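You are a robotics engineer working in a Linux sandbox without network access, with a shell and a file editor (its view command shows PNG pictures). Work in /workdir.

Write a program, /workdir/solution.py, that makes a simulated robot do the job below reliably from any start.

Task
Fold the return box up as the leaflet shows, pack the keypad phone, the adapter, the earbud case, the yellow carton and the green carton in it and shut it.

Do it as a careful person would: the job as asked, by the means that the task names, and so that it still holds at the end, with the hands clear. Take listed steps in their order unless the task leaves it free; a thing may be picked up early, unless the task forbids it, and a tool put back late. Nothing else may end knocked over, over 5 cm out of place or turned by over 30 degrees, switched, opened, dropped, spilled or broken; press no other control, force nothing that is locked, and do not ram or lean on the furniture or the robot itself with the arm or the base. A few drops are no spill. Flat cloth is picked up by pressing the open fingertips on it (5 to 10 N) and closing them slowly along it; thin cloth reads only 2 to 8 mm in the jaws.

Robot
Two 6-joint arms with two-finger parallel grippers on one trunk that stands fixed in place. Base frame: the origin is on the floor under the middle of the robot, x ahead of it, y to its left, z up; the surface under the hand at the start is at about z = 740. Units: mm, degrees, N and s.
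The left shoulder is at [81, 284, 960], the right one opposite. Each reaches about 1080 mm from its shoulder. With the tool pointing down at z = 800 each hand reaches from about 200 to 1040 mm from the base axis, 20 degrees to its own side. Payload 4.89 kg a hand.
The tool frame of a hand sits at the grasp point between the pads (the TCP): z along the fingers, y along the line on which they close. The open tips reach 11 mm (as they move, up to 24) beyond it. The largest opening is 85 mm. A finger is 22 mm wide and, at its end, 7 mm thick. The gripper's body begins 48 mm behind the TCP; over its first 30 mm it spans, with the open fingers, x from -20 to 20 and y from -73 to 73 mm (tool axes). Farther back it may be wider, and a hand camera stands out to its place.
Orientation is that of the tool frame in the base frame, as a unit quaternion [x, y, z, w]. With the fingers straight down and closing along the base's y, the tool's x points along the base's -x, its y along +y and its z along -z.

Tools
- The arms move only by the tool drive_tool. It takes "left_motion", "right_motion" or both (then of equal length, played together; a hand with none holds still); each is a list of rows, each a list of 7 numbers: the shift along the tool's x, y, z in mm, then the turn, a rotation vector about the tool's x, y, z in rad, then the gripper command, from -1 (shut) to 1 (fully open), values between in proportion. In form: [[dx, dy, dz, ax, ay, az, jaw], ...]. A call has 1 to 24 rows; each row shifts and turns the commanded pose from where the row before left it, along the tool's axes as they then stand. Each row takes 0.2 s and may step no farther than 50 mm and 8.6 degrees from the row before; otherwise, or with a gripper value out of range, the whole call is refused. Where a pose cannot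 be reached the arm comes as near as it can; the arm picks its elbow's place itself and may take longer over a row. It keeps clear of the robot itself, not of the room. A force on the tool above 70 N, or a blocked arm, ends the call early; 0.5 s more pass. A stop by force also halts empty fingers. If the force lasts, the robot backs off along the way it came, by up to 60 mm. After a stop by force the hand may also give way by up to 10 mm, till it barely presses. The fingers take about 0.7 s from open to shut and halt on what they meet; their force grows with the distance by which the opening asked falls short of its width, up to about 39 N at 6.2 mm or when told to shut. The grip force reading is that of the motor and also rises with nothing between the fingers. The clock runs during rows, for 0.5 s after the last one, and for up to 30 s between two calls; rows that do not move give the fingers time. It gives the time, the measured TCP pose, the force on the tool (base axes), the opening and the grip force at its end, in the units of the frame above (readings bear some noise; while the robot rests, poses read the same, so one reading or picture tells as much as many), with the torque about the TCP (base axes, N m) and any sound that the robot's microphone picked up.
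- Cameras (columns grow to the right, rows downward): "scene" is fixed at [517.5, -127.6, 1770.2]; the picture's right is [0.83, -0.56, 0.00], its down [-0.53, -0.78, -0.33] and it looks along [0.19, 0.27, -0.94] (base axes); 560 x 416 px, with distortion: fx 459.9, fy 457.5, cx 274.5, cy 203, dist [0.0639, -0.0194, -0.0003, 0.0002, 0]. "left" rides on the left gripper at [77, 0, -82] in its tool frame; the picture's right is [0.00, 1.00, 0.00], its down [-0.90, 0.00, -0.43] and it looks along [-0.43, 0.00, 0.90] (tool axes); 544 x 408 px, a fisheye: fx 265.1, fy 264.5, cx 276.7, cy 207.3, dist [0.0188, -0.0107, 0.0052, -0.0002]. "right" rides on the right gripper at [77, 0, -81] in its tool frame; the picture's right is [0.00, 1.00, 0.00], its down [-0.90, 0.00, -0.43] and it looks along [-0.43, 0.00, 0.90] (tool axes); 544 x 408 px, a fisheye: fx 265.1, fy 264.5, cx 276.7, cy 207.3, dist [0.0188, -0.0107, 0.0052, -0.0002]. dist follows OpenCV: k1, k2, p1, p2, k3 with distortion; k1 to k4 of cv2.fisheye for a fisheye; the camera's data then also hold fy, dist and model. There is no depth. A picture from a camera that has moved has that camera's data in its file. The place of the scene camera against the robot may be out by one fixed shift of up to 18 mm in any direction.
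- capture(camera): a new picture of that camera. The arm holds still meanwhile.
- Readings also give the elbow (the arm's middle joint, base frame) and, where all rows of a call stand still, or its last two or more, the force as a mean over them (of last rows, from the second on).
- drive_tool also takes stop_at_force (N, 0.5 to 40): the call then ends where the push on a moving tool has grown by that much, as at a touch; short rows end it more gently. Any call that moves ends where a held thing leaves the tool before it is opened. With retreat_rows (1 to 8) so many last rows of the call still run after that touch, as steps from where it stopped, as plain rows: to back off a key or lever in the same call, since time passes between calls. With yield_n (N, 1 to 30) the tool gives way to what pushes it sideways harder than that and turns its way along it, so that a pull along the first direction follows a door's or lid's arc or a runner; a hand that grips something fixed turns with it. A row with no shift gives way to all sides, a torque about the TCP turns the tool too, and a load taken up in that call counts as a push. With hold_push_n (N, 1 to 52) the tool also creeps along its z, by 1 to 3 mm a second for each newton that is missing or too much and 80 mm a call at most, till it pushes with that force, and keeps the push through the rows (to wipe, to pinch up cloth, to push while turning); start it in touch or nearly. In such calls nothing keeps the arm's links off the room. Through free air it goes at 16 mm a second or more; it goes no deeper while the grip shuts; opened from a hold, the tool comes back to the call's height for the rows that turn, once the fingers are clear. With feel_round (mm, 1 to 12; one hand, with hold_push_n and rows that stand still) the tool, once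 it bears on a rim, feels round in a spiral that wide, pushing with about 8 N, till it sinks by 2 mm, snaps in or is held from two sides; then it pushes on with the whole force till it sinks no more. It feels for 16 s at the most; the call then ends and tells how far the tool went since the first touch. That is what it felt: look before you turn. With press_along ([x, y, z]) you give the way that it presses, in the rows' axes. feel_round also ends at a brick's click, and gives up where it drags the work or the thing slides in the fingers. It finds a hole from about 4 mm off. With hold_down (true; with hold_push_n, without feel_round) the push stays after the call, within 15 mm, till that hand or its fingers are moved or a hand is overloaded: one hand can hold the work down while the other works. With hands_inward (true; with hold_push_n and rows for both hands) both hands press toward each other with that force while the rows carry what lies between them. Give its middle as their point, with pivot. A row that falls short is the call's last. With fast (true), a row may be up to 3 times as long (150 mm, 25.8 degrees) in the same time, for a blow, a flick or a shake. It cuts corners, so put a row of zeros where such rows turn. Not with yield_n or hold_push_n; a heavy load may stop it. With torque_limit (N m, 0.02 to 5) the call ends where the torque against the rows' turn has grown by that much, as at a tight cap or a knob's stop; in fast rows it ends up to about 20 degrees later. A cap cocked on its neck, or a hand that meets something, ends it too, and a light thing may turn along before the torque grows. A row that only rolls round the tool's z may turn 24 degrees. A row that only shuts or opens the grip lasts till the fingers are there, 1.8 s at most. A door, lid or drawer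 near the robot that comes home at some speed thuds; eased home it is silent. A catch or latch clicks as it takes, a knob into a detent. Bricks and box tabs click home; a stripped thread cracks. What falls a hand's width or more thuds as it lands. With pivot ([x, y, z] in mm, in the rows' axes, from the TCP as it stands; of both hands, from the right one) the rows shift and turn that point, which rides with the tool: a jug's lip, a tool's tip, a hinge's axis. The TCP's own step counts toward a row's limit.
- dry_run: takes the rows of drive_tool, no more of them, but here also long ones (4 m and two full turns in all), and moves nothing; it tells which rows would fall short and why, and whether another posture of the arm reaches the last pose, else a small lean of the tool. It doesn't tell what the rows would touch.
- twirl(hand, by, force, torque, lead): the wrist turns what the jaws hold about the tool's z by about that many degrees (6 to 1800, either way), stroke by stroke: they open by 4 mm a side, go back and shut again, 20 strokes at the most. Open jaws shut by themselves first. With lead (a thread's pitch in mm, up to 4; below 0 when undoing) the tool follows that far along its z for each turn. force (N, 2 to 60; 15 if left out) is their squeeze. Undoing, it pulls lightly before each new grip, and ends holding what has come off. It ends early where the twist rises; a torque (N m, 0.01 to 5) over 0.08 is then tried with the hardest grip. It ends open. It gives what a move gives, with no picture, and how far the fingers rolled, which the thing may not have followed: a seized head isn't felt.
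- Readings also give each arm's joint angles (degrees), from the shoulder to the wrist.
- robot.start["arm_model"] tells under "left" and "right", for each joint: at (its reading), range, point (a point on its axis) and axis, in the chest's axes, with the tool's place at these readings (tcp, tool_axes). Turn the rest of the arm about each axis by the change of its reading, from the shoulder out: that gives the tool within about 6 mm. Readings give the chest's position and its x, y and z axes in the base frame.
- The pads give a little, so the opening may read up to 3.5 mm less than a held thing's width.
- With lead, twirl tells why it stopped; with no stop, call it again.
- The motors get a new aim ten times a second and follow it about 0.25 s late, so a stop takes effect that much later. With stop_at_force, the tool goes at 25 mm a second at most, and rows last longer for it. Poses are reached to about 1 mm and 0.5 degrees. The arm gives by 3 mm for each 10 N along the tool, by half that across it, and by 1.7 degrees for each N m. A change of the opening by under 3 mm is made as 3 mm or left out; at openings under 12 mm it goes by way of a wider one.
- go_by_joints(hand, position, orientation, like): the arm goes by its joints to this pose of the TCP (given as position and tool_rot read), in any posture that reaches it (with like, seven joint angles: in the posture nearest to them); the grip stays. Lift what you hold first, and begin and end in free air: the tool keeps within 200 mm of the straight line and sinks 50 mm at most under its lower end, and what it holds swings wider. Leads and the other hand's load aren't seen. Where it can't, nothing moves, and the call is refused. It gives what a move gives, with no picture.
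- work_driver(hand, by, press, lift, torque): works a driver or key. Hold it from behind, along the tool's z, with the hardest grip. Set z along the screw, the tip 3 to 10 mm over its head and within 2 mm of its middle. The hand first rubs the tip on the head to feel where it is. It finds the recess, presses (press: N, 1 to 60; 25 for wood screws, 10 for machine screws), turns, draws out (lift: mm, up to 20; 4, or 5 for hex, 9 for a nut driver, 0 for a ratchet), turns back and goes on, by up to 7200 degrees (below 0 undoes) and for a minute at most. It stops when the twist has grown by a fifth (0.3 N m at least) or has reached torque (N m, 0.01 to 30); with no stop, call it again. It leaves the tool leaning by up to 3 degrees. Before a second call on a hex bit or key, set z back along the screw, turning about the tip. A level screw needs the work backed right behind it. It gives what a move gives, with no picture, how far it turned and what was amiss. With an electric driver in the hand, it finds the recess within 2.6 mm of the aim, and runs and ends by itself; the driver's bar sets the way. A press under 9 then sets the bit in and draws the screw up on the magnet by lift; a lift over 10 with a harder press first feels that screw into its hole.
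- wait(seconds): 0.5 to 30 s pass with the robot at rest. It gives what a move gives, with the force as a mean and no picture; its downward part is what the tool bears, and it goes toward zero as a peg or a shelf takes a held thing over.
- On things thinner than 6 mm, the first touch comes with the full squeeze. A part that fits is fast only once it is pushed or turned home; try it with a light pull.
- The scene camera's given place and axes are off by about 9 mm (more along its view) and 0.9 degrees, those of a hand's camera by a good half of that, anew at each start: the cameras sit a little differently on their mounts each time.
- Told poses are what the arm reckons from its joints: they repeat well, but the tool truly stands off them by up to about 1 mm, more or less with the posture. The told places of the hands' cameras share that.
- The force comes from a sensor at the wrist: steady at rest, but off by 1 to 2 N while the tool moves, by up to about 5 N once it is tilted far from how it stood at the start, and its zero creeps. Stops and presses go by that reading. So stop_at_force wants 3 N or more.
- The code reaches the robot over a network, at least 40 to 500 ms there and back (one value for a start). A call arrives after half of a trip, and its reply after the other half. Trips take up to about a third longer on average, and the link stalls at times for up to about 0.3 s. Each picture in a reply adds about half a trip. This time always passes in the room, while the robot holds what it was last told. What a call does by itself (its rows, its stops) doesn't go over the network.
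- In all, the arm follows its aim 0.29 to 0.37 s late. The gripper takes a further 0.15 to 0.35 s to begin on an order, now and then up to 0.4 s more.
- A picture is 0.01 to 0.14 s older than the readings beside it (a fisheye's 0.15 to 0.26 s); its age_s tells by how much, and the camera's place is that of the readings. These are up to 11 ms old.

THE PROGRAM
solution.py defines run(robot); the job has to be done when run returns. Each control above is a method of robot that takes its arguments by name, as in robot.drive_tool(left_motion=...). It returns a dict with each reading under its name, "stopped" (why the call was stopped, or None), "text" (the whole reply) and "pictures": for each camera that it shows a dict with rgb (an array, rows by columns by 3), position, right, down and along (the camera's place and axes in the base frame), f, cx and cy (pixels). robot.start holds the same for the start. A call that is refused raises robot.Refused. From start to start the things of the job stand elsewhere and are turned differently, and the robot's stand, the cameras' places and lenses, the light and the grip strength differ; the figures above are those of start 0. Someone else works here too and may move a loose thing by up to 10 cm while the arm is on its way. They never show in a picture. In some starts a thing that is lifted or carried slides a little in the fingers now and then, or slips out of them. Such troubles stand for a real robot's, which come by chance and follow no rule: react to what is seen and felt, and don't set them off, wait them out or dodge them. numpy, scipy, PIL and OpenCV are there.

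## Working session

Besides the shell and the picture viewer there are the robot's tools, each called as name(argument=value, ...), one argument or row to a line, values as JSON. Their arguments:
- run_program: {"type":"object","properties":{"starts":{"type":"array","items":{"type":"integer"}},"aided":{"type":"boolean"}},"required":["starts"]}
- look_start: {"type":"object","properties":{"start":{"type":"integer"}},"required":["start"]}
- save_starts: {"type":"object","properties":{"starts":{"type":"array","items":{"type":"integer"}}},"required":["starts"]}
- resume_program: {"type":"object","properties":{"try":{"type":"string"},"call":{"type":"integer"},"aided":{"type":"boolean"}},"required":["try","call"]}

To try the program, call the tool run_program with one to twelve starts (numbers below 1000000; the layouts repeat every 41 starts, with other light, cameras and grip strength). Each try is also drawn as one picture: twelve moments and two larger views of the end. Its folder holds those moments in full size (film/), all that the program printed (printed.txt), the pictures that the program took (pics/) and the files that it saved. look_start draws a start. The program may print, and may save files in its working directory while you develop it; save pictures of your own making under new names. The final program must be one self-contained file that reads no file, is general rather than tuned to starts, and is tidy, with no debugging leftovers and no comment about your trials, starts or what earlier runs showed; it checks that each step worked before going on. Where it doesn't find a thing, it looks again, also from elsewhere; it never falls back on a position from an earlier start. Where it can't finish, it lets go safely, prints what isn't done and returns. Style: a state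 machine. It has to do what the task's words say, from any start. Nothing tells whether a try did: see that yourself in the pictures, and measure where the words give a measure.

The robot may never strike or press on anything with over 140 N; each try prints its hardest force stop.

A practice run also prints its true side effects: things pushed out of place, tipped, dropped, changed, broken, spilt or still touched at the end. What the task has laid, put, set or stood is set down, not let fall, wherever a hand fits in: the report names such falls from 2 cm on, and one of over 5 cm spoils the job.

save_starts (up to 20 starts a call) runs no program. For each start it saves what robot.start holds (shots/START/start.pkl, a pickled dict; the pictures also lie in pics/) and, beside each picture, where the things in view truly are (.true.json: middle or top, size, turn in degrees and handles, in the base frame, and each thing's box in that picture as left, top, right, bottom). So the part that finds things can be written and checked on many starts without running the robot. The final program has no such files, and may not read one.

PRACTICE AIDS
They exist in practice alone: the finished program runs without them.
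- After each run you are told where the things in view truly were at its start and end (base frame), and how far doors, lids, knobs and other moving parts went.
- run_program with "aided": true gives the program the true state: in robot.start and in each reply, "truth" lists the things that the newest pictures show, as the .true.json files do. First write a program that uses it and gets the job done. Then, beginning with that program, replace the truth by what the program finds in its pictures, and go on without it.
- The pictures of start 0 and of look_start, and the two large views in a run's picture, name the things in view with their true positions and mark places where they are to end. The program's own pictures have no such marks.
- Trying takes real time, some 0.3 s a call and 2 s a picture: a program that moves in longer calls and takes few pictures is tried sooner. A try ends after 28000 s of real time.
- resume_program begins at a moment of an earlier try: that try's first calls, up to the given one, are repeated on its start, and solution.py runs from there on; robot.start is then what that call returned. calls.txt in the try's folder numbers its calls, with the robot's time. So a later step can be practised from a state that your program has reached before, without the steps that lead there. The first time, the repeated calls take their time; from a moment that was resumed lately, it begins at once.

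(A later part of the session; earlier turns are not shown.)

run_program(
  starts=[0,2,5,6,12,13,19,21,23,30,32,40],
  aided=true,
)

```text
start 0: the program crashed; ended at 2 s after 2 calls; force stops 0; side effects: none; picture: runs/034_start0/film.png
truly, at the start (base frame, mm): return box middle [745.0, 21.0, 741.0], turned -62.0 degrees; keypad phone middle [725.0, -237.0, 748.0], turned -172.0 degrees; return box inside top [747.0, 22.0, 743.0], turned -62.0 degrees; adapter middle [917.0, 323.0, 749.0], turned 62.0 degrees; earbud case middle [616.0, 369.0, 749.0], turned 32.0 degrees; yellow carton middle [919.0, -208.0, 749.0], turned -59.0 degrees; green carton middle [785.0, 379.0, 748.0], turned 162.0 degrees; return box right front ear middle [740.0, -143.0, 741.0], turned to 0.0 degrees (shut 90.0, open 0.0); return box inner wall middle [632.0, -40.0, 741.0], turned to -0.0 degrees (shut 90.0, open 0.0); return box wall top middle [653.0, -29.0, 741.0], turned to -0.0 degrees (shut 90.0, open 0.0); return box front wall middle [674.0, -18.0, 741.0], turned to -0.0 degrees (shut 90.0, open 0.0); return box right side middle [813.0, -104.0, 741.0], turned to 0.0 degrees (shut 90.0, open 0.0); return box left back ear middle [748.0, 184.0, 741.0], turned to 0.0 degrees (shut 90.0, open 0.0); return box left lid wing middle [823.0, 213.0, 741.0], turned to 0.0 degrees (shut 90.0, open 0.0); return box left side middle [677.0, 146.0, 741.0], turned to 0.0 degrees (shut 90.0, open 0.0); return box left front ear middle [605.0, 106.0, 741.0], turned to 0.0 degrees (shut 90.0, open 0.0)
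truly, at the end (base frame, mm): return box middle [745.0, 21.0, 741.0], turned -62.0 degrees; keypad phone middle [725.0, -237.0, 748.0], turned -172.0 degrees; return box inside top [747.0, 22.0, 743.0], turned -62.0 degrees; adapter middle [917.0, 323.0, 749.0], turned 62.0 degrees; earbud case middle [616.0, 369.0, 749.0], turned 32.0 degrees; yellow carton middle [919.0, -208.0, 749.0], turned -59.0 degrees; green carton middle [785.0, 379.0, 748.0], turned 162.0 degrees; return box left side middle [677.0, 146.0, 741.0], turned to 0.0 degrees (shut 90.0, open 0.0); return box left back ear middle [748.0, 184.0, 741.0], turned to 0.0 degrees (shut 90.0, open 0.0); return box left front ear middle [605.0, 106.0, 741.0], turned to 0.0 degrees (shut 90.0, open 0.0); return box right front ear middle [740.0, -143.0, 741.0], turned to 0.0 degrees (shut 90.0, open 0.0); return box left lid wing middle [823.0, 213.0, 741.0], turned to 0.0 degrees (shut 90.0, open 0.0); return box inner wall middle [632.0, -40.0, 741.0], turned to -0.0 degrees (shut 90.0, open 0.0); return box wall top middle [653.0, -29.0, 741.0], turned to -0.0 degrees (shut 90.0, open 0.0); return box front wall middle [674.0, -18.0, 741.0], turned to -0.0 degrees (shut 90.0, open 0.0); return box right side middle [813.0, -104.0, 741.0], turned to 0.0 degrees (shut 90.0, open 0.0)
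truly, parts that move: return box right front ear turns from 90 (shut) to 0 (open) degrees: 0 at the start, 0 to 0 on the way, 0 at the end; return box inner wall turns from 90 (shut) to 0 (open) degrees: -0 at the start, -0 to -0 on the way, -0 at the end; return box wall top turns from 90 (shut) to 0 (open) degrees: -0 at the start, -0 to -0 on the way, -0 at the end; return box front wall turns from 90 (shut) to 0 (open) degrees: -0 at the start, -0 to -0 on the way, -0 at the end; return box right side turns from 90 (shut) to 0 (open) degrees: 0 at the start, 0 to 0 on the way, 0 at the end; return box left back ear turns from 90 (shut) to 0 (open) degrees: 0 at the start, 0 to 0 on the way, 0 at the end; return box left lid wing turns from 90 (shut) to 0 (open) degrees: 0 at the start, 0 to 0 on the way, 0 at the end; return box left side turns from 90 (shut) to 0 (open) degrees: 0 at the start, 0 to 0 on the way, 0 at the end
Traceback (most recent call last):
  File "solution.py", line 259, in run
    for a in rig.arms: cap(a,'wide')
                       ~~~^^^^^^^^^^
  File "solution.py", line 256, in cap
    r=rig.note(robot.capture(camera=a.name)); out.append(dict(tag=tag,hand=a.name,pic=dict(r['pictures'][a.name]),place=a.pose.place,quat=a.pose.turn.as_quat(),width=a.width,truth=r.get('truth'),joints=r[a.name+'_joint angles']))
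                                                                                                                        ^^^^^^
  File "solution.py", line 120, in pose
    return Pose(np.array(reading[self.name + "_position"], float),
                         ~~~~~~~^^^^^^^^^^^^^^^^^^^^^^^^^
KeyError: 'left_position'

start 2: the program crashed; ended at 2 s after 2 calls; force stops 0; side effects: none; picture: runs/034_start2/film.png
truly, at the start (base frame, mm): return box middle [736.0, -80.0, 741.0], turned -20.0 degrees; keypad phone middle [739.0, -345.0, 748.0], turned 64.0 degrees; return box inside top [736.0, -78.0, 743.0], turned -20.0 degrees; adapter middle [868.0, 232.0, 749.0], turned -111.0 degrees; earbud case middle [793.0, 313.0, 749.0], turned -61.0 degrees; yellow carton middle [628.0, -329.0, 749.0], turned 40.0 degrees; green carton middle [598.0, 134.0, 748.0], turned 171.0 degrees; return box left lid wing middle [666.0, 115.0, 741.0], turned to 0.0 degrees (shut 90.0, open 0.0); return box inner wall middle [692.0, -201.0, 741.0], turned to -0.0 degrees (shut 90.0, open 0.0); return box wall top middle [700.0, -179.0, 741.0], turned to -0.0 degrees (shut 90.0, open 0.0); return box left front ear middle [574.0, -110.0, 741.0], turned to 0.0 degrees (shut 90.0, open 0.0); return box front wall middle [708.0, -156.0, 741.0], turned to -0.0 degrees (shut 90.0, open 0.0); return box left back ear middle [630.0, 44.0, 741.0], turned to 0.0 degrees (shut 90.0, open 0.0); return box left side middle [602.0, -32.0, 741.0], turned to 0.0 degrees (shut 90.0, open 0.0); return box lid flap middle [813.0, 136.0, 741.0], turned to 0.0 degrees (shut 90.0, open 0.0); return box right front ear middle [841.0, -206.0, 741.0], turned to 0.0 degrees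 (shut 90.0, open 0.0)
truly, at the end (base frame, mm): return box middle [736.0, -80.0, 741.0], turned -20.0 degrees; keypad phone middle [739.0, -345.0, 748.0], turned 64.0 degrees; return box inside top [736.0, -78.0, 743.0], turned -20.0 degrees; adapter middle [868.0, 232.0, 749.0], turned -111.0 degrees; earbud case middle [793.0, 313.0, 749.0], turned -61.0 degrees; yellow carton middle [628.0, -329.0, 749.0], turned 40.0 degrees; green carton middle [598.0, 134.0, 748.0], turned 171.0 degrees; return box inner wall middle [692.0, -201.0, 741.0], turned to -0.0 degrees (shut 90.0, open 0.0); return box wall top middle [700.0, -179.0, 741.0], turned to -0.0 degrees (shut 90.0, open 0.0); return box front wall middle [708.0, -156.0, 741.0], turned to -0.0 degrees (shut 90.0, open 0.0); return box left lid wing middle [666.0, 115.0, 741.0], turned to 0.0 degrees (shut 90.0, open 0.0); return box left front ear middle [574.0, -110.0, 741.0], turned to 0.0 degrees (shut 90.0, open 0.0); return box left back ear middle [630.0, 44.0, 741.0], turned to 0.0 degrees (shut 90.0, open 0.0); return box left side middle [602.0, -32.0, 741.0], turned to 0.0 degrees (shut 90.0, open 0.0); return box lid flap middle [813.0, 136.0, 741.0], turned to 0.0 degrees (shut 90.0, open 0.0); return box right front ear middle [841.0, -206.0, 741.0], turned to 0.0 degrees (shut 90.0, open 0.0)
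truly, parts that move: return box left lid wing turns from 90 (shut) to 0 (open) degrees: 0 at the start, 0 to 0 on the way, 0 at the end; return box inner wall turns from 90 (shut) to 0 (open) degrees: -0 at the start, -0 to -0 on the way, -0 at the end; return box wall top turns from 90 (shut) to 0 (open) degrees: -0 at the start, -0 to -0 on the way, -0 at the end; return box left front ear turns from 90 (shut) to 0 (open) degrees: 0 at the start, 0 to 0 on the way, 0 at the end; return box front wall turns from 90 (shut) to 0 (open) degrees: -0 at the start, -0 to -0 on the way, -0 at the end; return box left back ear turns from 90 (shut) to 0 (open) degrees: 0 at the start, 0 to 0 on the way, 0 at the end; return box left side turns from 90 (shut) to 0 (open) degrees: 0 at the start, 0 to 0 on the way, 0 at the end; return box lid flap turns from 90 (shut) to 0 (open) degrees: 0 at the start, 0 to 0 on the way, 0 at the end
Traceback (most recent call last):
  File "solution.py", line 259, in run
    for a in rig.arms: cap(a,'wide')
                       ~~~^^^^^^^^^^
  File "solution.py", line 256, in cap
    r=rig.note(robot.capture(camera=a.name)); out.append(dict(tag=tag,hand=a.name,pic=dict(r['pictures'][a.name]),place=a.pose.place,quat=a.pose.turn.as_quat(),width=a.width,truth=r.get('truth'),joints=r[a.name+'_joint angles']))
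                                                                                                                        ^^^^^^
  File "solution.py", line 120, in pose
    return Pose(np.array(reading[self.name + "_position"], float),
                         ~~~~~~~^^^^^^^^^^^^^^^^^^^^^^^^^
KeyError: 'left_position'

start 5: the program crashed; ended at 2 s after 2 calls; force stops 0; side effects: none; picture: runs/034_start5/film.png
truly, at the start (base frame, mm): return box middle [723.0, -88.0, 741.0], turned 73.0 degrees; keypad phone middle [717.0, -400.0, 748.0], turned 104.0 degrees; return box inside top [722.0, -88.0, 743.0], turned 73.0 degrees; adapter middle [849.0, 154.0, 749.0], turned -2.0 degrees; earbud case middle [697.0, 159.0, 749.0], turned -93.0 degrees; yellow carton middle [919.0, -292.0, 749.0], turned 19.0 degrees; green carton middle [721.0, 300.0, 748.0], turned -57.0 degrees; return box left back ear middle [605.0, -200.0, 741.0], turned to 0.0 degrees (shut 90.0, open 0.0); return box left lid wing middle [532.0, -168.0, 741.0], turned to 0.0 degrees (shut 90.0, open 0.0); return box left side middle [681.0, -224.0, 741.0], turned to 0.0 degrees (shut 90.0, open 0.0); return box left front ear middle [761.0, -248.0, 741.0], turned to 0.0 degrees (shut 90.0, open 0.0); return box back wall middle [645.0, -64.0, 741.0], turned to -0.0 degrees (shut 90.0, open 0.0); return box lid middle [573.0, -42.0, 741.0], turned to -0.0 degrees (shut 90.0, open 0.0); return box lid flap middle [504.0, -21.0, 741.0], turned to -0.0 degrees (shut 90.0, open 0.0); return box right lid wing middle [609.0, 85.0, 741.0], turned to 0.0 degrees (shut 90.0, open 0.0); return box front wall middle [801.0, -112.0, 741.0], turned to -0.0 degrees (shut 90.0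, open 0.0)
truly, at the end (base frame, mm): return box middle [723.0, -88.0, 741.0], turned 73.0 degrees; keypad phone middle [717.0, -400.0, 748.0], turned 104.0 degrees; return box inside top [722.0, -88.0, 743.0], turned 73.0 degrees; adapter middle [849.0, 154.0, 749.0], turned -2.0 degrees; earbud case middle [697.0, 159.0, 749.0], turned -93.0 degrees; yellow carton middle [919.0, -292.0, 749.0], turned 19.0 degrees; green carton middle [721.0, 300.0, 748.0], turned -57.0 degrees; return box left back ear middle [605.0, -200.0, 741.0], turned to 0.0 degrees (shut 90.0, open 0.0); return box left side middle [681.0, -224.0, 741.0], turned to 0.0 degrees (shut 90.0, open 0.0); return box left lid wing middle [532.0, -168.0, 741.0], turned to 0.0 degrees (shut 90.0, open 0.0); return box left front ear middle [761.0, -248.0, 741.0], turned to 0.0 degrees (shut 90.0, open 0.0); return box right lid wing middle [609.0, 85.0, 741.0], turned to 0.0 degrees (shut 90.0, open 0.0); return box back wall middle [645.0, -64.0, 741.0], turned to -0.0 degrees (shut 90.0, open 0.0); return box right back ear middle [688.0, 71.0, 741.0], turned to 0.0 degrees (shut 90.0, open 0.0); return box lid middle [573.0, -42.0, 741.0], turned to -0.0 degrees (shut 90.0, open 0.0); return box front wall middle [801.0, -112.0, 741.0], turned to -0.0 degrees (shut 90.0, open 0.0)
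truly, parts that move: return box left back ear turns from 90 (shut) to 0 (open) degrees: 0 at the start, 0 to 0 on the way, 0 at the end; return box left lid wing turns from 90 (shut) to 0 (open) degrees: 0 at the start, 0 to 0 on the way, 0 at the end; return box left side turns from 90 (shut) to 0 (open) degrees: 0 at the start, 0 to 0 on the way, 0 at the end; return box left front ear turns from 90 (shut) to 0 (open) degrees: 0 at the start, 0 to 0 on the way, 0 at the end; return box back wall turns from 90 (shut) to 0 (open) degrees: -0 at the start, -0 to -0 on the way, -0 at the end; return box lid turns from 90 (shut) to 0 (open) degrees: -0 at the start, -0 to -0 on the way, -0 at the end; return box lid flap turns from 90 (shut) to 0 (open) degrees: -0 at the start, -0 to -0 on the way, -0 at the end; return box right lid wing turns from 90 (shut) to 0 (open) degrees: 0 at the start, 0 to 0 on the way, 0 at the end
Traceback (most recent call last):
  File "solution.py", line 259, in run
    for a in rig.arms: cap(a,'wide')
                       ~~~^^^^^^^^^^
  File "solution.py", line 256, in cap
    r=rig.note(robot.capture(camera=a.name)); out.append(dict(tag=tag,hand=a.name,pic=dict(r['pictures'][a.name]),place=a.pose.place,quat=a.pose.turn.as_quat(),width=a.width,truth=r.get('truth'),joints=r[a.name+'_joint angles']))
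                                                                                                                        ^^^^^^
  File "solution.py", line 120, in pose
    return Pose(np.array(reading[self.name + "_position"], float),
                         ~~~~~~~^^^^^^^^^^^^^^^^^^^^^^^^^
KeyError: 'left_position'

start 6: the program crashed; ended at 2 s after 2 calls; force stops 0; side effects: none; picture: runs/034_start6/film.png
truly, at the start (base frame, mm): return box middle [783.0, 149.0, 741.0], turned -84.0 degrees; keypad phone middle [746.0, -213.0, 748.0], turned -74.0 degrees; return box inside top [784.0, 149.0, 743.0], turned -84.0 degrees; adapter middle [735.0, 386.0, 749.0], turned -86.0 degrees; earbud case middle [773.0, 451.0, 749.0], turned 12.0 degrees; yellow carton middle [865.0, -69.0, 749.0], turned 96.0 degrees; green carton middle [970.0, 429.0, 748.0], turned 98.0 degrees; return box right front ear middle [716.0, -1.0, 741.0], turned to 0.0 degrees (shut 90.0, open 0.0); return box left front ear middle [685.0, 281.0, 741.0], turned to 0.0 degrees (shut 90.0, open 0.0); return box left side middle [767.0, 290.0, 741.0], turned to 0.0 degrees (shut 90.0, open 0.0); return box right side middle [798.0, 8.0, 741.0], turned to 0.0 degrees (shut 90.0, open 0.0); return box inner wall middle [655.0, 135.0, 741.0], turned to -0.0 degrees (shut 90.0, open 0.0); return box wall top middle [678.0, 138.0, 741.0], turned to -0.0 degrees (shut 90.0, open 0.0); return box left back ear middle [847.0, 299.0, 741.0], turned to 0.0 degrees (shut 90.0, open 0.0); return box front wall middle [702.0, 140.0, 741.0], turned to -0.0 degrees (shut 90.0, open 0.0)
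truly, at the end (base frame, mm): return box middle [783.0, 149.0, 741.0], turned -84.0 degrees; keypad phone middle [746.0, -213.0, 748.0], turned -74.0 degrees; return box inside top [784.0, 149.0, 743.0], turned -84.0 degrees; adapter middle [735.0, 386.0, 749.0], turned -86.0 degrees; earbud case middle [773.0, 451.0, 749.0], turned 12.0 degrees; yellow carton middle [865.0, -69.0, 749.0], turned 96.0 degrees; green carton middle [970.0, 429.0, 748.0], turned 98.0 degrees; return box left front ear middle [685.0, 281.0, 741.0], turned to 0.0 degrees (shut 90.0, open 0.0); return box inner wall middle [655.0, 135.0, 741.0], turned to -0.0 degrees (shut 90.0, open 0.0); return box wall top middle [678.0, 138.0, 741.0], turned to -0.0 degrees (shut 90.0, open 0.0); return box front wall middle [702.0, 140.0, 741.0], turned to -0.0 degrees (shut 90.0, open 0.0); return box left side middle [767.0, 290.0, 741.0], turned to 0.0 degrees (shut 90.0, open 0.0); return box left back ear middle [847.0, 299.0, 741.0], turned to 0.0 degrees (shut 90.0, open 0.0); return box back wall middle [863.0, 158.0, 741.0], turned to -0.0 degrees (shut 90.0, open 0.0); return box right front ear middle [716.0, -1.0, 741.0], turned to 0.0 degrees (shut 90.0, open 0.0)
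truly, parts that move: return box right front ear turns from 90 (shut) to 0 (open) degrees: 0 at the start, 0 to 0 on the way, 0 at the end; return box left front ear turns from 90 (shut) to 0 (open) degrees: 0 at the start, 0 to 0 on the way, 0 at the end; return box left side turns from 90 (shut) to 0 (open) degrees: 0 at the start, 0 to 0 on the way, 0 at the end; return box right side turns from 90 (shut) to 0 (open) degrees: 0 at the start, 0 to 0 on the way, 0 at the end; return box inner wall turns from 90 (shut) to 0 (open) degrees: -0 at the start, -0 to -0 on the way, -0 at the end; return box wall top turns from 90 (shut) to 0 (open) degrees: -0 at the start, -0 to -0 on the way, -0 at the end; return box left back ear turns from 90 (shut) to 0 (open) degrees: 0 at the start, 0 to 0 on the way, 0 at the end; return box front wall turns from 90 (shut) to 0 (open) degrees: -0 at the start, -0 to -0 on the way, -0 at the end
Traceback (most recent call last):
  File "solution.py", line 259, in run
    for a in rig.arms: cap(a,'wide')
                       ~~~^^^^^^^^^^
  File "solution.py", line 256, in cap
    r=rig.note(robot.capture(camera=a.name)); out.append(dict(tag=tag,hand=a.name,pic=dict(r['pictures'][a.name]),place=a.pose.place,quat=a.pose.turn.as_quat(),width=a.width,truth=r.get('truth'),joints=r[a.name+'_joint angles']))
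                                                                                                                        ^^^^^^
  File "solution.py", line 120, in pose
    return Pose(np.array(reading[self.name + "_position"], float),
                         ~~~~~~~^^^^^^^^^^^^^^^^^^^^^^^^^
KeyError: 'left_position'

start 12: the program crashed; ended at 3 s after 2 calls; force stops 0; side effects: none; picture: runs/034_start12/film.png
truly, at the start (base frame, mm): return box middle [696.0, 146.0, 741.0], turned 154.0 degrees; keypad phone middle [694.0, -218.0, 748.0], turned -92.0 degrees; return box inside top [695.0, 145.0, 743.0], turned 154.0 degrees; adapter middle [789.0, 344.0, 749.0], turned -168.0 degrees; earbud case middle [854.0, 448.0, 749.0], turned 166.0 degrees; yellow carton middle [800.0, -149.0, 749.0], turned -127.0 degrees; green carton middle [676.0, 423.0, 748.0], turned -140.0 degrees; return box lid flap middle [594.0, -59.0, 741.0], turned to 0.0 degrees (shut 90.0, open 0.0); return box lid middle [626.0, 5.0, 741.0], turned to 0.0 degrees (shut 90.0, open 0.0); return box left lid wing middle [743.0, -56.0, 741.0], turned to 0.0 degrees (shut 90.0, open 0.0); return box back wall middle [660.0, 73.0, 741.0], turned to -0.0 degrees (shut 90.0, open 0.0); return box right lid wing middle [507.0, 61.0, 741.0], turned to 0.0 degrees (shut 90.0, open 0.0); return box left back ear middle [787.0, 11.0, 741.0], turned to 0.0 degrees (shut 90.0, open 0.0); return box right back ear middle [533.0, 137.0, 741.0], turned to 0.0 degrees (shut 90.0, open 0.0); return box right front ear middle [605.0, 283.0, 741.0], turned to 0.0 degrees (shut 90.0, open 0.0); return box left side middle [823.0, 83.0, 741.0], turned to 0.0 degrees (shut 90.0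, open 0.0)
truly, at the end (base frame, mm): return box middle [696.0, 146.0, 741.0], turned 154.0 degrees; keypad phone middle [694.0, -218.0, 748.0], turned -92.0 degrees; return box inside top [695.0, 145.0, 743.0], turned 154.0 degrees; adapter middle [789.0, 344.0, 749.0], turned -168.0 degrees; earbud case middle [854.0, 448.0, 749.0], turned 166.0 degrees; yellow carton middle [800.0, -149.0, 749.0], turned -127.0 degrees; green carton middle [676.0, 423.0, 748.0], turned -140.0 degrees; return box right front ear middle [605.0, 283.0, 741.0], turned to 0.0 degrees (shut 90.0, open 0.0); return box right side middle [568.0, 209.0, 741.0], turned to 0.0 degrees (shut 90.0, open 0.0); return box front wall middle [732.0, 219.0, 741.0], turned to -0.0 degrees (shut 90.0, open 0.0); return box wall top middle [742.0, 240.0, 741.0], turned to -0.0 degrees (shut 90.0, open 0.0); return box inner wall middle [753.0, 261.0, 741.0], turned to 0.0 degrees (shut 90.0, open 0.0); return box right back ear middle [533.0, 137.0, 741.0], turned to 0.0 degrees (shut 90.0, open 0.0); return box back wall middle [660.0, 73.0, 741.0], turned to -0.0 degrees (shut 90.0, open 0.0); return box lid flap middle [594.0, -59.0, 741.0], turned to 0.0 degrees (shut 90.0, open 0.0); return box right lid wing middle [507.0, 61.0, 741.0], turned to 0.0 degrees (shut 90.0, open 0.0)
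truly, parts that move: return box lid flap turns from 90 (shut) to 0 (open) degrees: 0 at the start, 0 to 0 on the way, 0 at the end; return box lid turns from 90 (shut) to 0 (open) degrees: 0 at the start, 0 to 0 on the way, 0 at the end; return box left lid wing turns from 90 (shut) to 0 (open) degrees: 0 at the start, 0 to 0 on the way, 0 at the end; return box back wall turns from 90 (shut) to 0 (open) degrees: -0 at the start, -0 to -0 on the way, -0 at the end; return box right lid wing turns from 90 (shut) to 0 (open) degrees: 0 at the start, 0 to 0 on the way, 0 at the end; return box left back ear turns from 90 (shut) to 0 (open) degrees: 0 at the start, 0 to 0 on the way, 0 at the end; return box right back ear turns from 90 (shut) to 0 (open) degrees: 0 at the start, 0 to 0 on the way, 0 at the end; return box right front ear turns from 90 (shut) to 0 (open) degrees: 0 at the start, 0 to 0 on the way, 0 at the end
Traceback (most recent call last):
  File "solution.py", line 259, in run
    for a in rig.arms: cap(a,'wide')
                       ~~~^^^^^^^^^^
  File "solution.py", line 256, in cap
    r=rig.note(robot.capture(camera=a.name)); out.append(dict(tag=tag,hand=a.name,pic=dict(r['pictures'][a.name]),place=a.pose.place,quat=a.pose.turn.as_quat(),width=a.width,truth=r.get('truth'),joints=r[a.name+'_joint angles']))
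                                                                                                                        ^^^^^^
  File "solution.py", line 120, in pose
    return Pose(np.array(reading[self.name + "_position"], float),
                         ~~~~~~~^^^^^^^^^^^^^^^^^^^^^^^^^
KeyError: 'left_position'

start 13: the program crashed; ended at 3 s after 2 calls; force stops 0; side effects: none; picture: runs/034_start13/film.png
truly, at the start (base frame, mm): return box middle [639.0, -25.0, 741.0], turned 120.0 degrees; keypad phone middle [560.0, -276.0, 748.0], turned -67.0 degrees; return box inside top [637.0, -26.0, 743.0], turned 120.0 degrees; adapter middle [798.0, 176.0, 749.0], turned -131.0 degrees; earbud case middle [716.0, 250.0, 749.0], turned 1.0 degrees; yellow carton middle [726.0, -275.0, 749.0], turned -172.0 degrees; green carton middle [549.0, 192.0, 748.0], turned 76.0 degrees; return box left back ear middle [638.0, -188.0, 741.0], turned to 0.0 degrees (shut 90.0, open 0.0); return box left lid wing middle [565.0, -219.0, 741.0], turned to 0.0 degrees (shut 90.0, open 0.0); return box left side middle [709.0, -149.0, 741.0], turned to 0.0 degrees (shut 90.0, open 0.0); return box left front ear middle [781.0, -108.0, 741.0], turned to -0.0 degrees (shut 90.0, open 0.0); return box right front ear middle [641.0, 139.0, 741.0], turned to 0.0 degrees (shut 90.0, open 0.0); return box right side middle [568.0, 99.0, 741.0], turned to 0.0 degrees (shut 90.0, open 0.0); return box back wall middle [568.0, -65.0, 741.0], turned to -0.0 degrees (shut 90.0, open 0.0); return box lid middle [502.0, -102.0, 741.0], turned to -0.0 degrees (shut 90.0, open 0.0); return box right back ear middle [499.0, 59.0, 741.0], turned to 0.0 degrees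 (shut 90.0, open 0.0)
truly, at the end (base frame, mm): return box middle [639.0, -25.0, 741.0], turned 120.0 degrees; keypad phone middle [560.0, -276.0, 748.0], turned -67.0 degrees; return box inside top [637.0, -26.0, 743.0], turned 120.0 degrees; adapter middle [798.0, 176.0, 749.0], turned -131.0 degrees; earbud case middle [716.0, 250.0, 749.0], turned 1.0 degrees; yellow carton middle [726.0, -275.0, 749.0], turned -172.0 degrees; green carton middle [549.0, 192.0, 748.0], turned 76.0 degrees; return box left lid wing middle [565.0, -219.0, 741.0], turned to 0.0 degrees (shut 90.0, open 0.0); return box left back ear middle [638.0, -188.0, 741.0], turned to 0.0 degrees (shut 90.0, open 0.0); return box right front ear middle [641.0, 139.0, 741.0], turned to 0.0 degrees (shut 90.0, open 0.0); return box left side middle [709.0, -149.0, 741.0], turned to 0.0 degrees (shut 90.0, open 0.0); return box right side middle [568.0, 99.0, 741.0], turned to 0.0 degrees (shut 90.0, open 0.0); return box lid middle [502.0, -102.0, 741.0], turned to -0.0 degrees (shut 90.0, open 0.0); return box back wall middle [568.0, -65.0, 741.0], turned to -0.0 degrees (shut 90.0, open 0.0); return box lid flap middle [439.0, -138.0, 741.0], turned to 0.0 degrees (shut 90.0, open 0.0); return box left front ear middle [781.0, -108.0, 741.0], turned to -0.0 degrees (shut 90.0, open 0.0)
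truly, parts that move: return box left back ear turns from 90 (shut) to 0 (open) degrees: 0 at the start, 0 to 0 on the way, 0 at the end; return box left lid wing turns from 90 (shut) to 0 (open) degrees: 0 at the start, 0 to 0 on the way, 0 at the end; return box left side turns from 90 (shut) to 0 (open) degrees: 0 at the start, 0 to 0 on the way, 0 at the end; return box left front ear turns from 90 (shut) to 0 (open) degrees: -0 at the start, -0 to -0 on the way, -0 at the end; return box right front ear turns from 90 (shut) to 0 (open) degrees: 0 at the start, 0 to 0 on the way, 0 at the end; return box right side turns from 90 (shut) to 0 (open) degrees: 0 at the start, 0 to 0 on the way, 0 at the end; return box back wall turns from 90 (shut) to 0 (open) degrees: -0 at the start, -0 to -0 on the way, -0 at the end; return box lid turns from 90 (shut) to 0 (open) degrees: -0 at the start, -0 to -0 on the way, -0 at the end
Traceback (most recent call last):
  File "solution.py", line 259, in run
    for a in rig.arms: cap(a,'wide')
                       ~~~^^^^^^^^^^
  File "solution.py", line 256, in cap
    r=rig.note(robot.capture(camera=a.name)); out.append(dict(tag=tag,hand=a.name,pic=dict(r['pictures'][a.name]),place=a.pose.place,quat=a.pose.turn.as_quat(),width=a.width,truth=r.get('truth'),joints=r[a.name+'_joint angles']))
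                                                                                                                        ^^^^^^
  File "solution.py", line 120, in pose
    return Pose(np.array(reading[self.name + "_position"], float),
                         ~~~~~~~^^^^^^^^^^^^^^^^^^^^^^^^^
KeyError: 'left_position'

start 19: the program crashed; ended at 2 s after 2 calls; force stops 0; side effects: none; picture: runs/034_start19/film.png
truly, at the start (base frame, mm): return box middle [783.0, -90.0, 741.0], turned -88.0 degrees; keypad phone middle [716.0, -331.0, 748.0], turned -85.0 degrees; return box inside top [784.0, -90.0, 743.0], turned -88.0 degrees; adapter middle [1046.0, 118.0, 749.0], turned -92.0 degrees; earbud case middle [854.0, 160.0, 749.0], turned -159.0 degrees; yellow carton middle [843.0, -455.0, 749.0], turned -117.0 degrees; green carton middle [683.0, 147.0, 748.0], turned -122.0 degrees; return box left front ear middle [694.0, 49.0, 741.0], turned to 0.0 degrees (shut 90.0, open 0.0); return box right front ear middle [705.0, -235.0, 741.0], turned to 0.0 degrees (shut 90.0, open 0.0); return box left side middle [777.0, 52.0, 741.0], turned to 0.0 degrees (shut 90.0, open 0.0); return box right side middle [788.0, -232.0, 741.0], turned to 0.0 degrees (shut 90.0, open 0.0); return box left back ear middle [858.0, 55.0, 741.0], turned to 0.0 degrees (shut 90.0, open 0.0); return box inner wall middle [654.0, -95.0, 741.0], turned to -0.0 degrees (shut 90.0, open 0.0); return box wall top middle [678.0, -94.0, 741.0], turned to -0.0 degrees (shut 90.0, open 0.0); return box right back ear middle [869.0, -229.0, 741.0], turned to 0.0 degrees (shut 90.0, open 0.0); return box front wall middle [701.0, -93.0, 741.0], turned to -0.0 degrees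 (shut 90.0, open 0.0)
truly, at the end (base frame, mm): return box middle [783.0, -90.0, 741.0], turned -88.0 degrees; keypad phone middle [716.0, -331.0, 748.0], turned -85.0 degrees; return box inside top [784.0, -90.0, 743.0], turned -88.0 degrees; adapter middle [1046.0, 118.0, 749.0], turned -92.0 degrees; earbud case middle [854.0, 160.0, 749.0], turned -159.0 degrees; yellow carton middle [843.0, -455.0, 749.0], turned -117.0 degrees; green carton middle [683.0, 147.0, 748.0], turned -122.0 degrees; return box right front ear middle [705.0, -235.0, 741.0], turned to 0.0 degrees (shut 90.0, open 0.0); return box inner wall middle [654.0, -95.0, 741.0], turned to -0.0 degrees (shut 90.0, open 0.0); return box wall top middle [678.0, -94.0, 741.0], turned to -0.0 degrees (shut 90.0, open 0.0); return box right side middle [788.0, -232.0, 741.0], turned to 0.0 degrees (shut 90.0, open 0.0); return box front wall middle [701.0, -93.0, 741.0], turned to -0.0 degrees (shut 90.0, open 0.0); return box left front ear middle [694.0, 49.0, 741.0], turned to 0.0 degrees (shut 90.0, open 0.0); return box right back ear middle [869.0, -229.0, 741.0], turned to 0.0 degrees (shut 90.0, open 0.0); return box left side middle [777.0, 52.0, 741.0], turned to 0.0 degrees (shut 90.0, open 0.0); return box back wall middle [864.0, -87.0, 741.0], turned to -0.0 degrees (shut 90.0, open 0.0)
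truly, parts that move: return box left front ear turns from 90 (shut) to 0 (open) degrees: 0 at the start, 0 to 0 on the way, 0 at the end; return box right front ear turns from 90 (shut) to 0 (open) degrees: 0 at the start, 0 to 0 on the way, 0 at the end; return box left side turns from 90 (shut) to 0 (open) degrees: 0 at the start, 0 to 0 on the way, 0 at the end; return box right side turns from 90 (shut) to 0 (open) degrees: 0 at the start, 0 to 0 on the way, 0 at the end; return box left back ear turns from 90 (shut) to 0 (open) degrees: 0 at the start, 0 to 0 on the way, 0 at the end; return box inner wall turns from 90 (shut) to 0 (open) degrees: -0 at the start, -0 to -0 on the way, -0 at the end; return box wall top turns from 90 (shut) to 0 (open) degrees: -0 at the start, -0 to -0 on the way, -0 at the end; return box right back ear turns from 90 (shut) to 0 (open) degrees: 0 at the start, 0 to 0 on the way, 0 at the end
Traceback (most recent call last):
  File "solution.py", line 259, in run
    for a in rig.arms: cap(a,'wide')
                       ~~~^^^^^^^^^^
  File "solution.py", line 256, in cap
    r=rig.note(robot.capture(camera=a.name)); out.append(dict(tag=tag,hand=a.name,pic=dict(r['pictures'][a.name]),place=a.pose.place,quat=a.pose.turn.as_quat(),width=a.width,truth=r.get('truth'),joints=r[a.name+'_joint angles']))
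                                                                                                                        ^^^^^^
  File "solution.py", line 120, in pose
    return Pose(np.array(reading[self.name + "_position"], float),
                         ~~~~~~~^^^^^^^^^^^^^^^^^^^^^^^^^
KeyError: 'left_position'

start 21: the program crashed; ended at 4 s after 2 calls; force stops 0; side effects: none; picture: runs/034_start21/film.png
truly, at the start (base frame, mm): return box middle [745.0, 44.0, 741.0], turned -89.0 degrees; keypad phone middle [623.0, -291.0, 748.0], turned 102.0 degrees; return box inside top [747.0, 44.0, 743.0], turned -89.0 degrees; adapter middle [846.0, 409.0, 749.0], turned 136.0 degrees; earbud case middle [931.0, 258.0, 749.0], turned -31.0 degrees; yellow carton middle [855.0, -261.0, 749.0], turned -113.0 degrees; green carton middle [836.0, 336.0, 748.0], turned 110.0 degrees; return box right front ear middle [666.0, -99.0, 741.0], turned to 0.0 degrees (shut 90.0, open 0.0); return box right side middle [748.0, -98.0, 741.0], turned to 0.0 degrees (shut 90.0, open 0.0); return box right back ear middle [829.0, -96.0, 741.0], turned to 0.0 degrees (shut 90.0, open 0.0); return box inner wall middle [617.0, 42.0, 741.0], turned to -0.0 degrees (shut 90.0, open 0.0); return box wall top middle [640.0, 42.0, 741.0], turned to -0.0 degrees (shut 90.0, open 0.0); return box front wall middle [664.0, 43.0, 741.0], turned to -0.0 degrees (shut 90.0, open 0.0)
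truly, at the end (base frame, mm): return box middle [745.0, 44.0, 741.0], turned -89.0 degrees; keypad phone middle [623.0, -291.0, 748.0], turned 102.0 degrees; return box inside top [747.0, 44.0, 743.0], turned -89.0 degrees; adapter middle [846.0, 409.0, 749.0], turned 136.0 degrees; earbud case middle [931.0, 258.0, 749.0], turned -31.0 degrees; yellow carton middle [855.0, -261.0, 749.0], turned -113.0 degrees; green carton middle [836.0, 336.0, 748.0], turned 110.0 degrees; return box left front ear middle [659.0, 185.0, 741.0], turned to 0.0 degrees (shut 90.0, open 0.0); return box left side middle [742.0, 187.0, 741.0], turned to 0.0 degrees (shut 90.0, open 0.0); return box right front ear middle [666.0, -99.0, 741.0], turned to 0.0 degrees (shut 90.0, open 0.0); return box right side middle [748.0, -98.0, 741.0], turned to 0.0 degrees (shut 90.0, open 0.0); return box inner wall middle [617.0, 42.0, 741.0], turned to -0.0 degrees (shut 90.0, open 0.0); return box wall top middle [640.0, 42.0, 741.0], turned to -0.0 degrees (shut 90.0, open 0.0); return box left back ear middle [823.0, 188.0, 741.0], turned to 0.0 degrees (shut 90.0, open 0.0); return box front wall middle [664.0, 43.0, 741.0], turned to -0.0 degrees (shut 90.0, open 0.0); return box right back ear middle [829.0, -96.0, 741.0], turned to 0.0 degrees (shut 90.0, open 0.0)
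truly, parts that move: return box right front ear turns from 90 (shut) to 0 (open) degrees: 0 at the start, 0 to 0 on the way, 0 at the end; return box right side turns from 90 (shut) to 0 (open) degrees: 0 at the start, 0 to 0 on the way, 0 at the end; return box right back ear turns from 90 (shut) to 0 (open) degrees: 0 at the start, 0 to 0 on the way, 0 at the end; return box inner wall turns from 90 (shut) to 0 (open) degrees: -0 at the start, -0 to -0 on the way, -0 at the end; return box wall top turns from 90 (shut) to 0 (open) degrees: -0 at the start, -0 to -0 on the way, -0 at the end; return box front wall turns from 90 (shut) to 0 (open) degrees: -0 at the start, -0 to -0 on the way, -0 at the end; return box left front ear turns from 90 (shut) to 0 (open) degrees: 0 at the start, 0 to 0 on the way, 0 at the end; return box left side turns from 90 (shut) to 0 (open) degrees: 0 at the start, 0 to 0 on the way, 0 at the end
Traceback (most recent call last):
  File "solution.py", line 259, in run
    for a in rig.arms: cap(a,'wide')
                       ~~~^^^^^^^^^^
  File "solution.py", line 256, in cap
    r=rig.note(robot.capture(camera=a.name)); out.append(dict(tag=tag,hand=a.name,pic=dict(r['pictures'][a.name]),place=a.pose.place,quat=a.pose.turn.as_quat(),width=a.width,truth=r.get('truth'),joints=r[a.name+'_joint angles']))
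                                                                                                                        ^^^^^^
  File "solution.py", line 120, in pose
    return Pose(np.array(reading[self.name + "_position"], float),
                         ~~~~~~~^^^^^^^^^^^^^^^^^^^^^^^^^
KeyError: 'left_position'

start 23: the program crashed; ended at 3 s after 2 calls; force stops 0; side effects: none; picture: runs/034_start23/film.png
truly, at the start (base frame, mm): return box middle [821.0, 37.0, 741.0], turned 106.0 degrees; keypad phone middle [808.0, -225.0, 748.0], turned -76.0 degrees; return box inside top [820.0, 36.0, 743.0], turned 106.0 degrees; adapter middle [930.0, 263.0, 749.0], turned 68.0 degrees; earbud case middle [899.0, 343.0, 749.0], turned 87.0 degrees; yellow carton middle [1048.0, -183.0, 749.0], turned 115.0 degrees; green carton middle [764.0, 257.0, 748.0], turned 155.0 degrees; return box lid flap middle [602.0, -27.0, 741.0], turned to 0.0 degrees (shut 90.0, open 0.0); return box left lid wing middle [705.0, -135.0, 741.0], turned to 0.0 degrees (shut 90.0, open 0.0); return box lid middle [670.0, -7.0, 741.0], turned to 0.0 degrees (shut 90.0, open 0.0); return box left back ear middle [784.0, -122.0, 741.0], turned to 0.0 degrees (shut 90.0, open 0.0); return box back wall middle [743.0, 14.0, 741.0], turned to -0.0 degrees (shut 90.0, open 0.0); return box right side middle [782.0, 173.0, 741.0], turned to 0.0 degrees (shut 90.0, open 0.0); return box right lid wing middle [631.0, 119.0, 741.0], turned to 0.0 degrees (shut 90.0, open 0.0); return box right back ear middle [704.0, 150.0, 741.0], turned to 0.0 degrees (shut 90.0, open 0.0); return box right front ear middle [861.0, 196.0, 741.0], turned to 0.0 degrees (shut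 90.0, open 0.0)
truly, at the end (base frame, mm): return box middle [821.0, 37.0, 741.0], turned 106.0 degrees; keypad phone middle [808.0, -225.0, 748.0], turned -76.0 degrees; return box inside top [820.0, 36.0, 743.0], turned 106.0 degrees; adapter middle [930.0, 263.0, 749.0], turned 68.0 degrees; earbud case middle [899.0, 343.0, 749.0], turned 87.0 degrees; yellow carton middle [1048.0, -183.0, 749.0], turned 115.0 degrees; green carton middle [764.0, 257.0, 748.0], turned 155.0 degrees; return box right back ear middle [704.0, 150.0, 741.0], turned to 0.0 degrees (shut 90.0, open 0.0); return box right lid wing middle [631.0, 119.0, 741.0], turned to 0.0 degrees (shut 90.0, open 0.0); return box left lid wing middle [705.0, -135.0, 741.0], turned to 0.0 degrees (shut 90.0, open 0.0); return box right side middle [782.0, 173.0, 741.0], turned to 0.0 degrees (shut 90.0, open 0.0); return box left back ear middle [784.0, -122.0, 741.0], turned to 0.0 degrees (shut 90.0, open 0.0); return box lid flap middle [602.0, -27.0, 741.0], turned to 0.0 degrees (shut 90.0, open 0.0); return box right front ear middle [861.0, 196.0, 741.0], turned to 0.0 degrees (shut 90.0, open 0.0); return box lid middle [670.0, -7.0, 741.0], turned to 0.0 degrees (shut 90.0, open 0.0); return box back wall middle [743.0, 14.0, 741.0], turned to -0.0 degrees (shut 90.0, open 0.0)
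truly, parts that move: return box lid flap turns from 90 (shut) to 0 (open) degrees: 0 at the start, 0 to 0 on the way, 0 at the end; return box left lid wing turns from 90 (shut) to 0 (open) degrees: 0 at the start, 0 to 0 on the way, 0 at the end; return box lid turns from 90 (shut) to 0 (open) degrees: 0 at the start, 0 to 0 on the way, 0 at the end; return box left back ear turns from 90 (shut) to 0 (open) degrees: 0 at the start, 0 to 0 on the way, 0 at the end; return box back wall turns from 90 (shut) to 0 (open) degrees: -0 at the start, -0 to -0 on the way, -0 at the end; return box right side turns from 90 (shut) to 0 (open) degrees: 0 at the start, 0 to 0 on the way, 0 at the end; return box right lid wing turns from 90 (shut) to 0 (open) degrees: 0 at the start, 0 to 0 on the way, 0 at the end; return box right back ear turns from 90 (shut) to 0 (open) degrees: 0 at the start, 0 to 0 on the way, 0 at the end
Traceback (most recent call last):
  File "solution.py", line 259, in run
    for a in rig.arms: cap(a,'wide')
                       ~~~^^^^^^^^^^
  File "solution.py", line 256, in cap
    r=rig.note(robot.capture(camera=a.name)); out.append(dict(tag=tag,hand=a.name,pic=dict(r['pictures'][a.name]),place=a.pose.place,quat=a.pose.turn.as_quat(),width=a.width,truth=r.get('truth'),joints=r[a.name+'_joint angles']))
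                                                                                                                        ^^^^^^
  File "solution.py", line 120, in pose
    return Pose(np.array(reading[self.name + "_position"], float),
                         ~~~~~~~^^^^^^^^^^^^^^^^^^^^^^^^^
KeyError: 'left_position'

start 30: the program crashed; ended at 3 s after 2 calls; force stops 0; side effects: none; picture: runs/034_start30/film.png
truly, at the start (base frame, mm): return box middle [620.0, -64.0, 741.0], turned -104.0 degrees; keypad phone middle [695.0, -329.0, 748.0], turned -70.0 degrees; return box inside top [621.0, -65.0, 743.0], turned -104.0 degrees; adapter middle [687.0, 151.0, 749.0], turned -57.0 degrees; earbud case middle [677.0, 225.0, 749.0], turned -26.0 degrees; yellow carton middle [631.0, -439.0, 749.0], turned 86.0 degrees; green carton middle [799.0, 112.0, 748.0], turned -153.0 degrees; return box left side middle [653.0, 74.0, 741.0], turned to 0.0 degrees (shut 90.0, open 0.0); return box left front ear middle [572.0, 93.0, 741.0], turned to 0.0 degrees (shut 90.0, open 0.0); return box left back ear middle [731.0, 55.0, 741.0], turned to 0.0 degrees (shut 90.0, open 0.0); return box right side middle [586.0, -203.0, 741.0], turned to 0.0 degrees (shut 90.0, open 0.0); return box left lid wing middle [806.0, 26.0, 741.0], turned to 0.0 degrees (shut 90.0, open 0.0); return box right front ear middle [506.0, -183.0, 741.0], turned to 0.0 degrees (shut 90.0, open 0.0); return box right back ear middle [665.0, -221.0, 741.0], turned to 0.0 degrees (shut 90.0, open 0.0); return box front wall middle [541.0, -45.0, 741.0], turned to -0.0 degrees (shut 90.0, open 0.0); return box wall top middle [517.0, -40.0, 741.0], turned to -0.0 degrees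 (shut 90.0, open 0.0)
truly, at the end (base frame, mm): return box middle [620.0, -64.0, 741.0], turned -104.0 degrees; keypad phone middle [695.0, -329.0, 748.0], turned -70.0 degrees; return box inside top [621.0, -65.0, 743.0], turned -104.0 degrees; adapter middle [687.0, 151.0, 749.0], turned -57.0 degrees; earbud case middle [677.0, 225.0, 749.0], turned -26.0 degrees; yellow carton middle [631.0, -439.0, 749.0], turned 86.0 degrees; green carton middle [799.0, 112.0, 748.0], turned -153.0 degrees; return box right back ear middle [665.0, -221.0, 741.0], turned to 0.0 degrees (shut 90.0, open 0.0); return box right side middle [586.0, -203.0, 741.0], turned to 0.0 degrees (shut 90.0, open 0.0); return box right lid wing middle [744.0, -230.0, 741.0], turned to 0.0 degrees (shut 90.0, open 0.0); return box right front ear middle [506.0, -183.0, 741.0], turned to 0.0 degrees (shut 90.0, open 0.0); return box left front ear middle [572.0, 93.0, 741.0], turned to 0.0 degrees (shut 90.0, open 0.0); return box left side middle [653.0, 74.0, 741.0], turned to 0.0 degrees (shut 90.0, open 0.0); return box back wall middle [699.0, -83.0, 741.0], turned to -0.0 degrees (shut 90.0, open 0.0); return box lid middle [772.0, -101.0, 741.0], turned to -0.0 degrees (shut 90.0, open 0.0); return box front wall middle [541.0, -45.0, 741.0], turned to -0.0 degrees (shut 90.0, open 0.0)
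truly, parts that move: return box left side turns from 90 (shut) to 0 (open) degrees: 0 at the start, 0 to 0 on the way, 0 at the end; return box left front ear turns from 90 (shut) to 0 (open) degrees: 0 at the start, 0 to 0 on the way, 0 at the end; return box left back ear turns from 90 (shut) to 0 (open) degrees: 0 at the start, 0 to 0 on the way, 0 at the end; return box right side turns from 90 (shut) to 0 (open) degrees: 0 at the start, 0 to 0 on the way, 0 at the end; return box left lid wing turns from 90 (shut) to 0 (open) degrees: 0 at the start, 0 to 0 on the way, 0 at the end; return box right front ear turns from 90 (shut) to 0 (open) degrees: 0 at the start, 0 to 0 on the way, 0 at the end; return box right back ear turns from 90 (shut) to 0 (open) degrees: 0 at the start, 0 to 0 on the way, 0 at the end; return box front wall turns from 90 (shut) to 0 (open) degrees: -0 at the start, -0 to -0 on the way, -0 at the end
Traceback (most recent call last):
  File "solution.py", line 259, in run
    for a in rig.arms: cap(a,'wide')
                       ~~~^^^^^^^^^^
  File "solution.py", line 256, in cap
    r=rig.note(robot.capture(camera=a.name)); out.append(dict(tag=tag,hand=a.name,pic=dict(r['pictures'][a.name]),place=a.pose.place,quat=a.pose.turn.as_quat(),width=a.width,truth=r.get('truth'),joints=r[a.name+'_joint angles']))
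                                                                                                                        ^^^^^^
  File "solution.py", line 120, in pose
    return Pose(np.array(reading[self.name + "_position"], float),
                         ~~~~~~~^^^^^^^^^^^^^^^^^^^^^^^^^
KeyError: 'left_position'

start 32: the program crashed; ended at 1 s after 2 calls; force stops 0; side effects: none; picture: runs/034_start32/film.png
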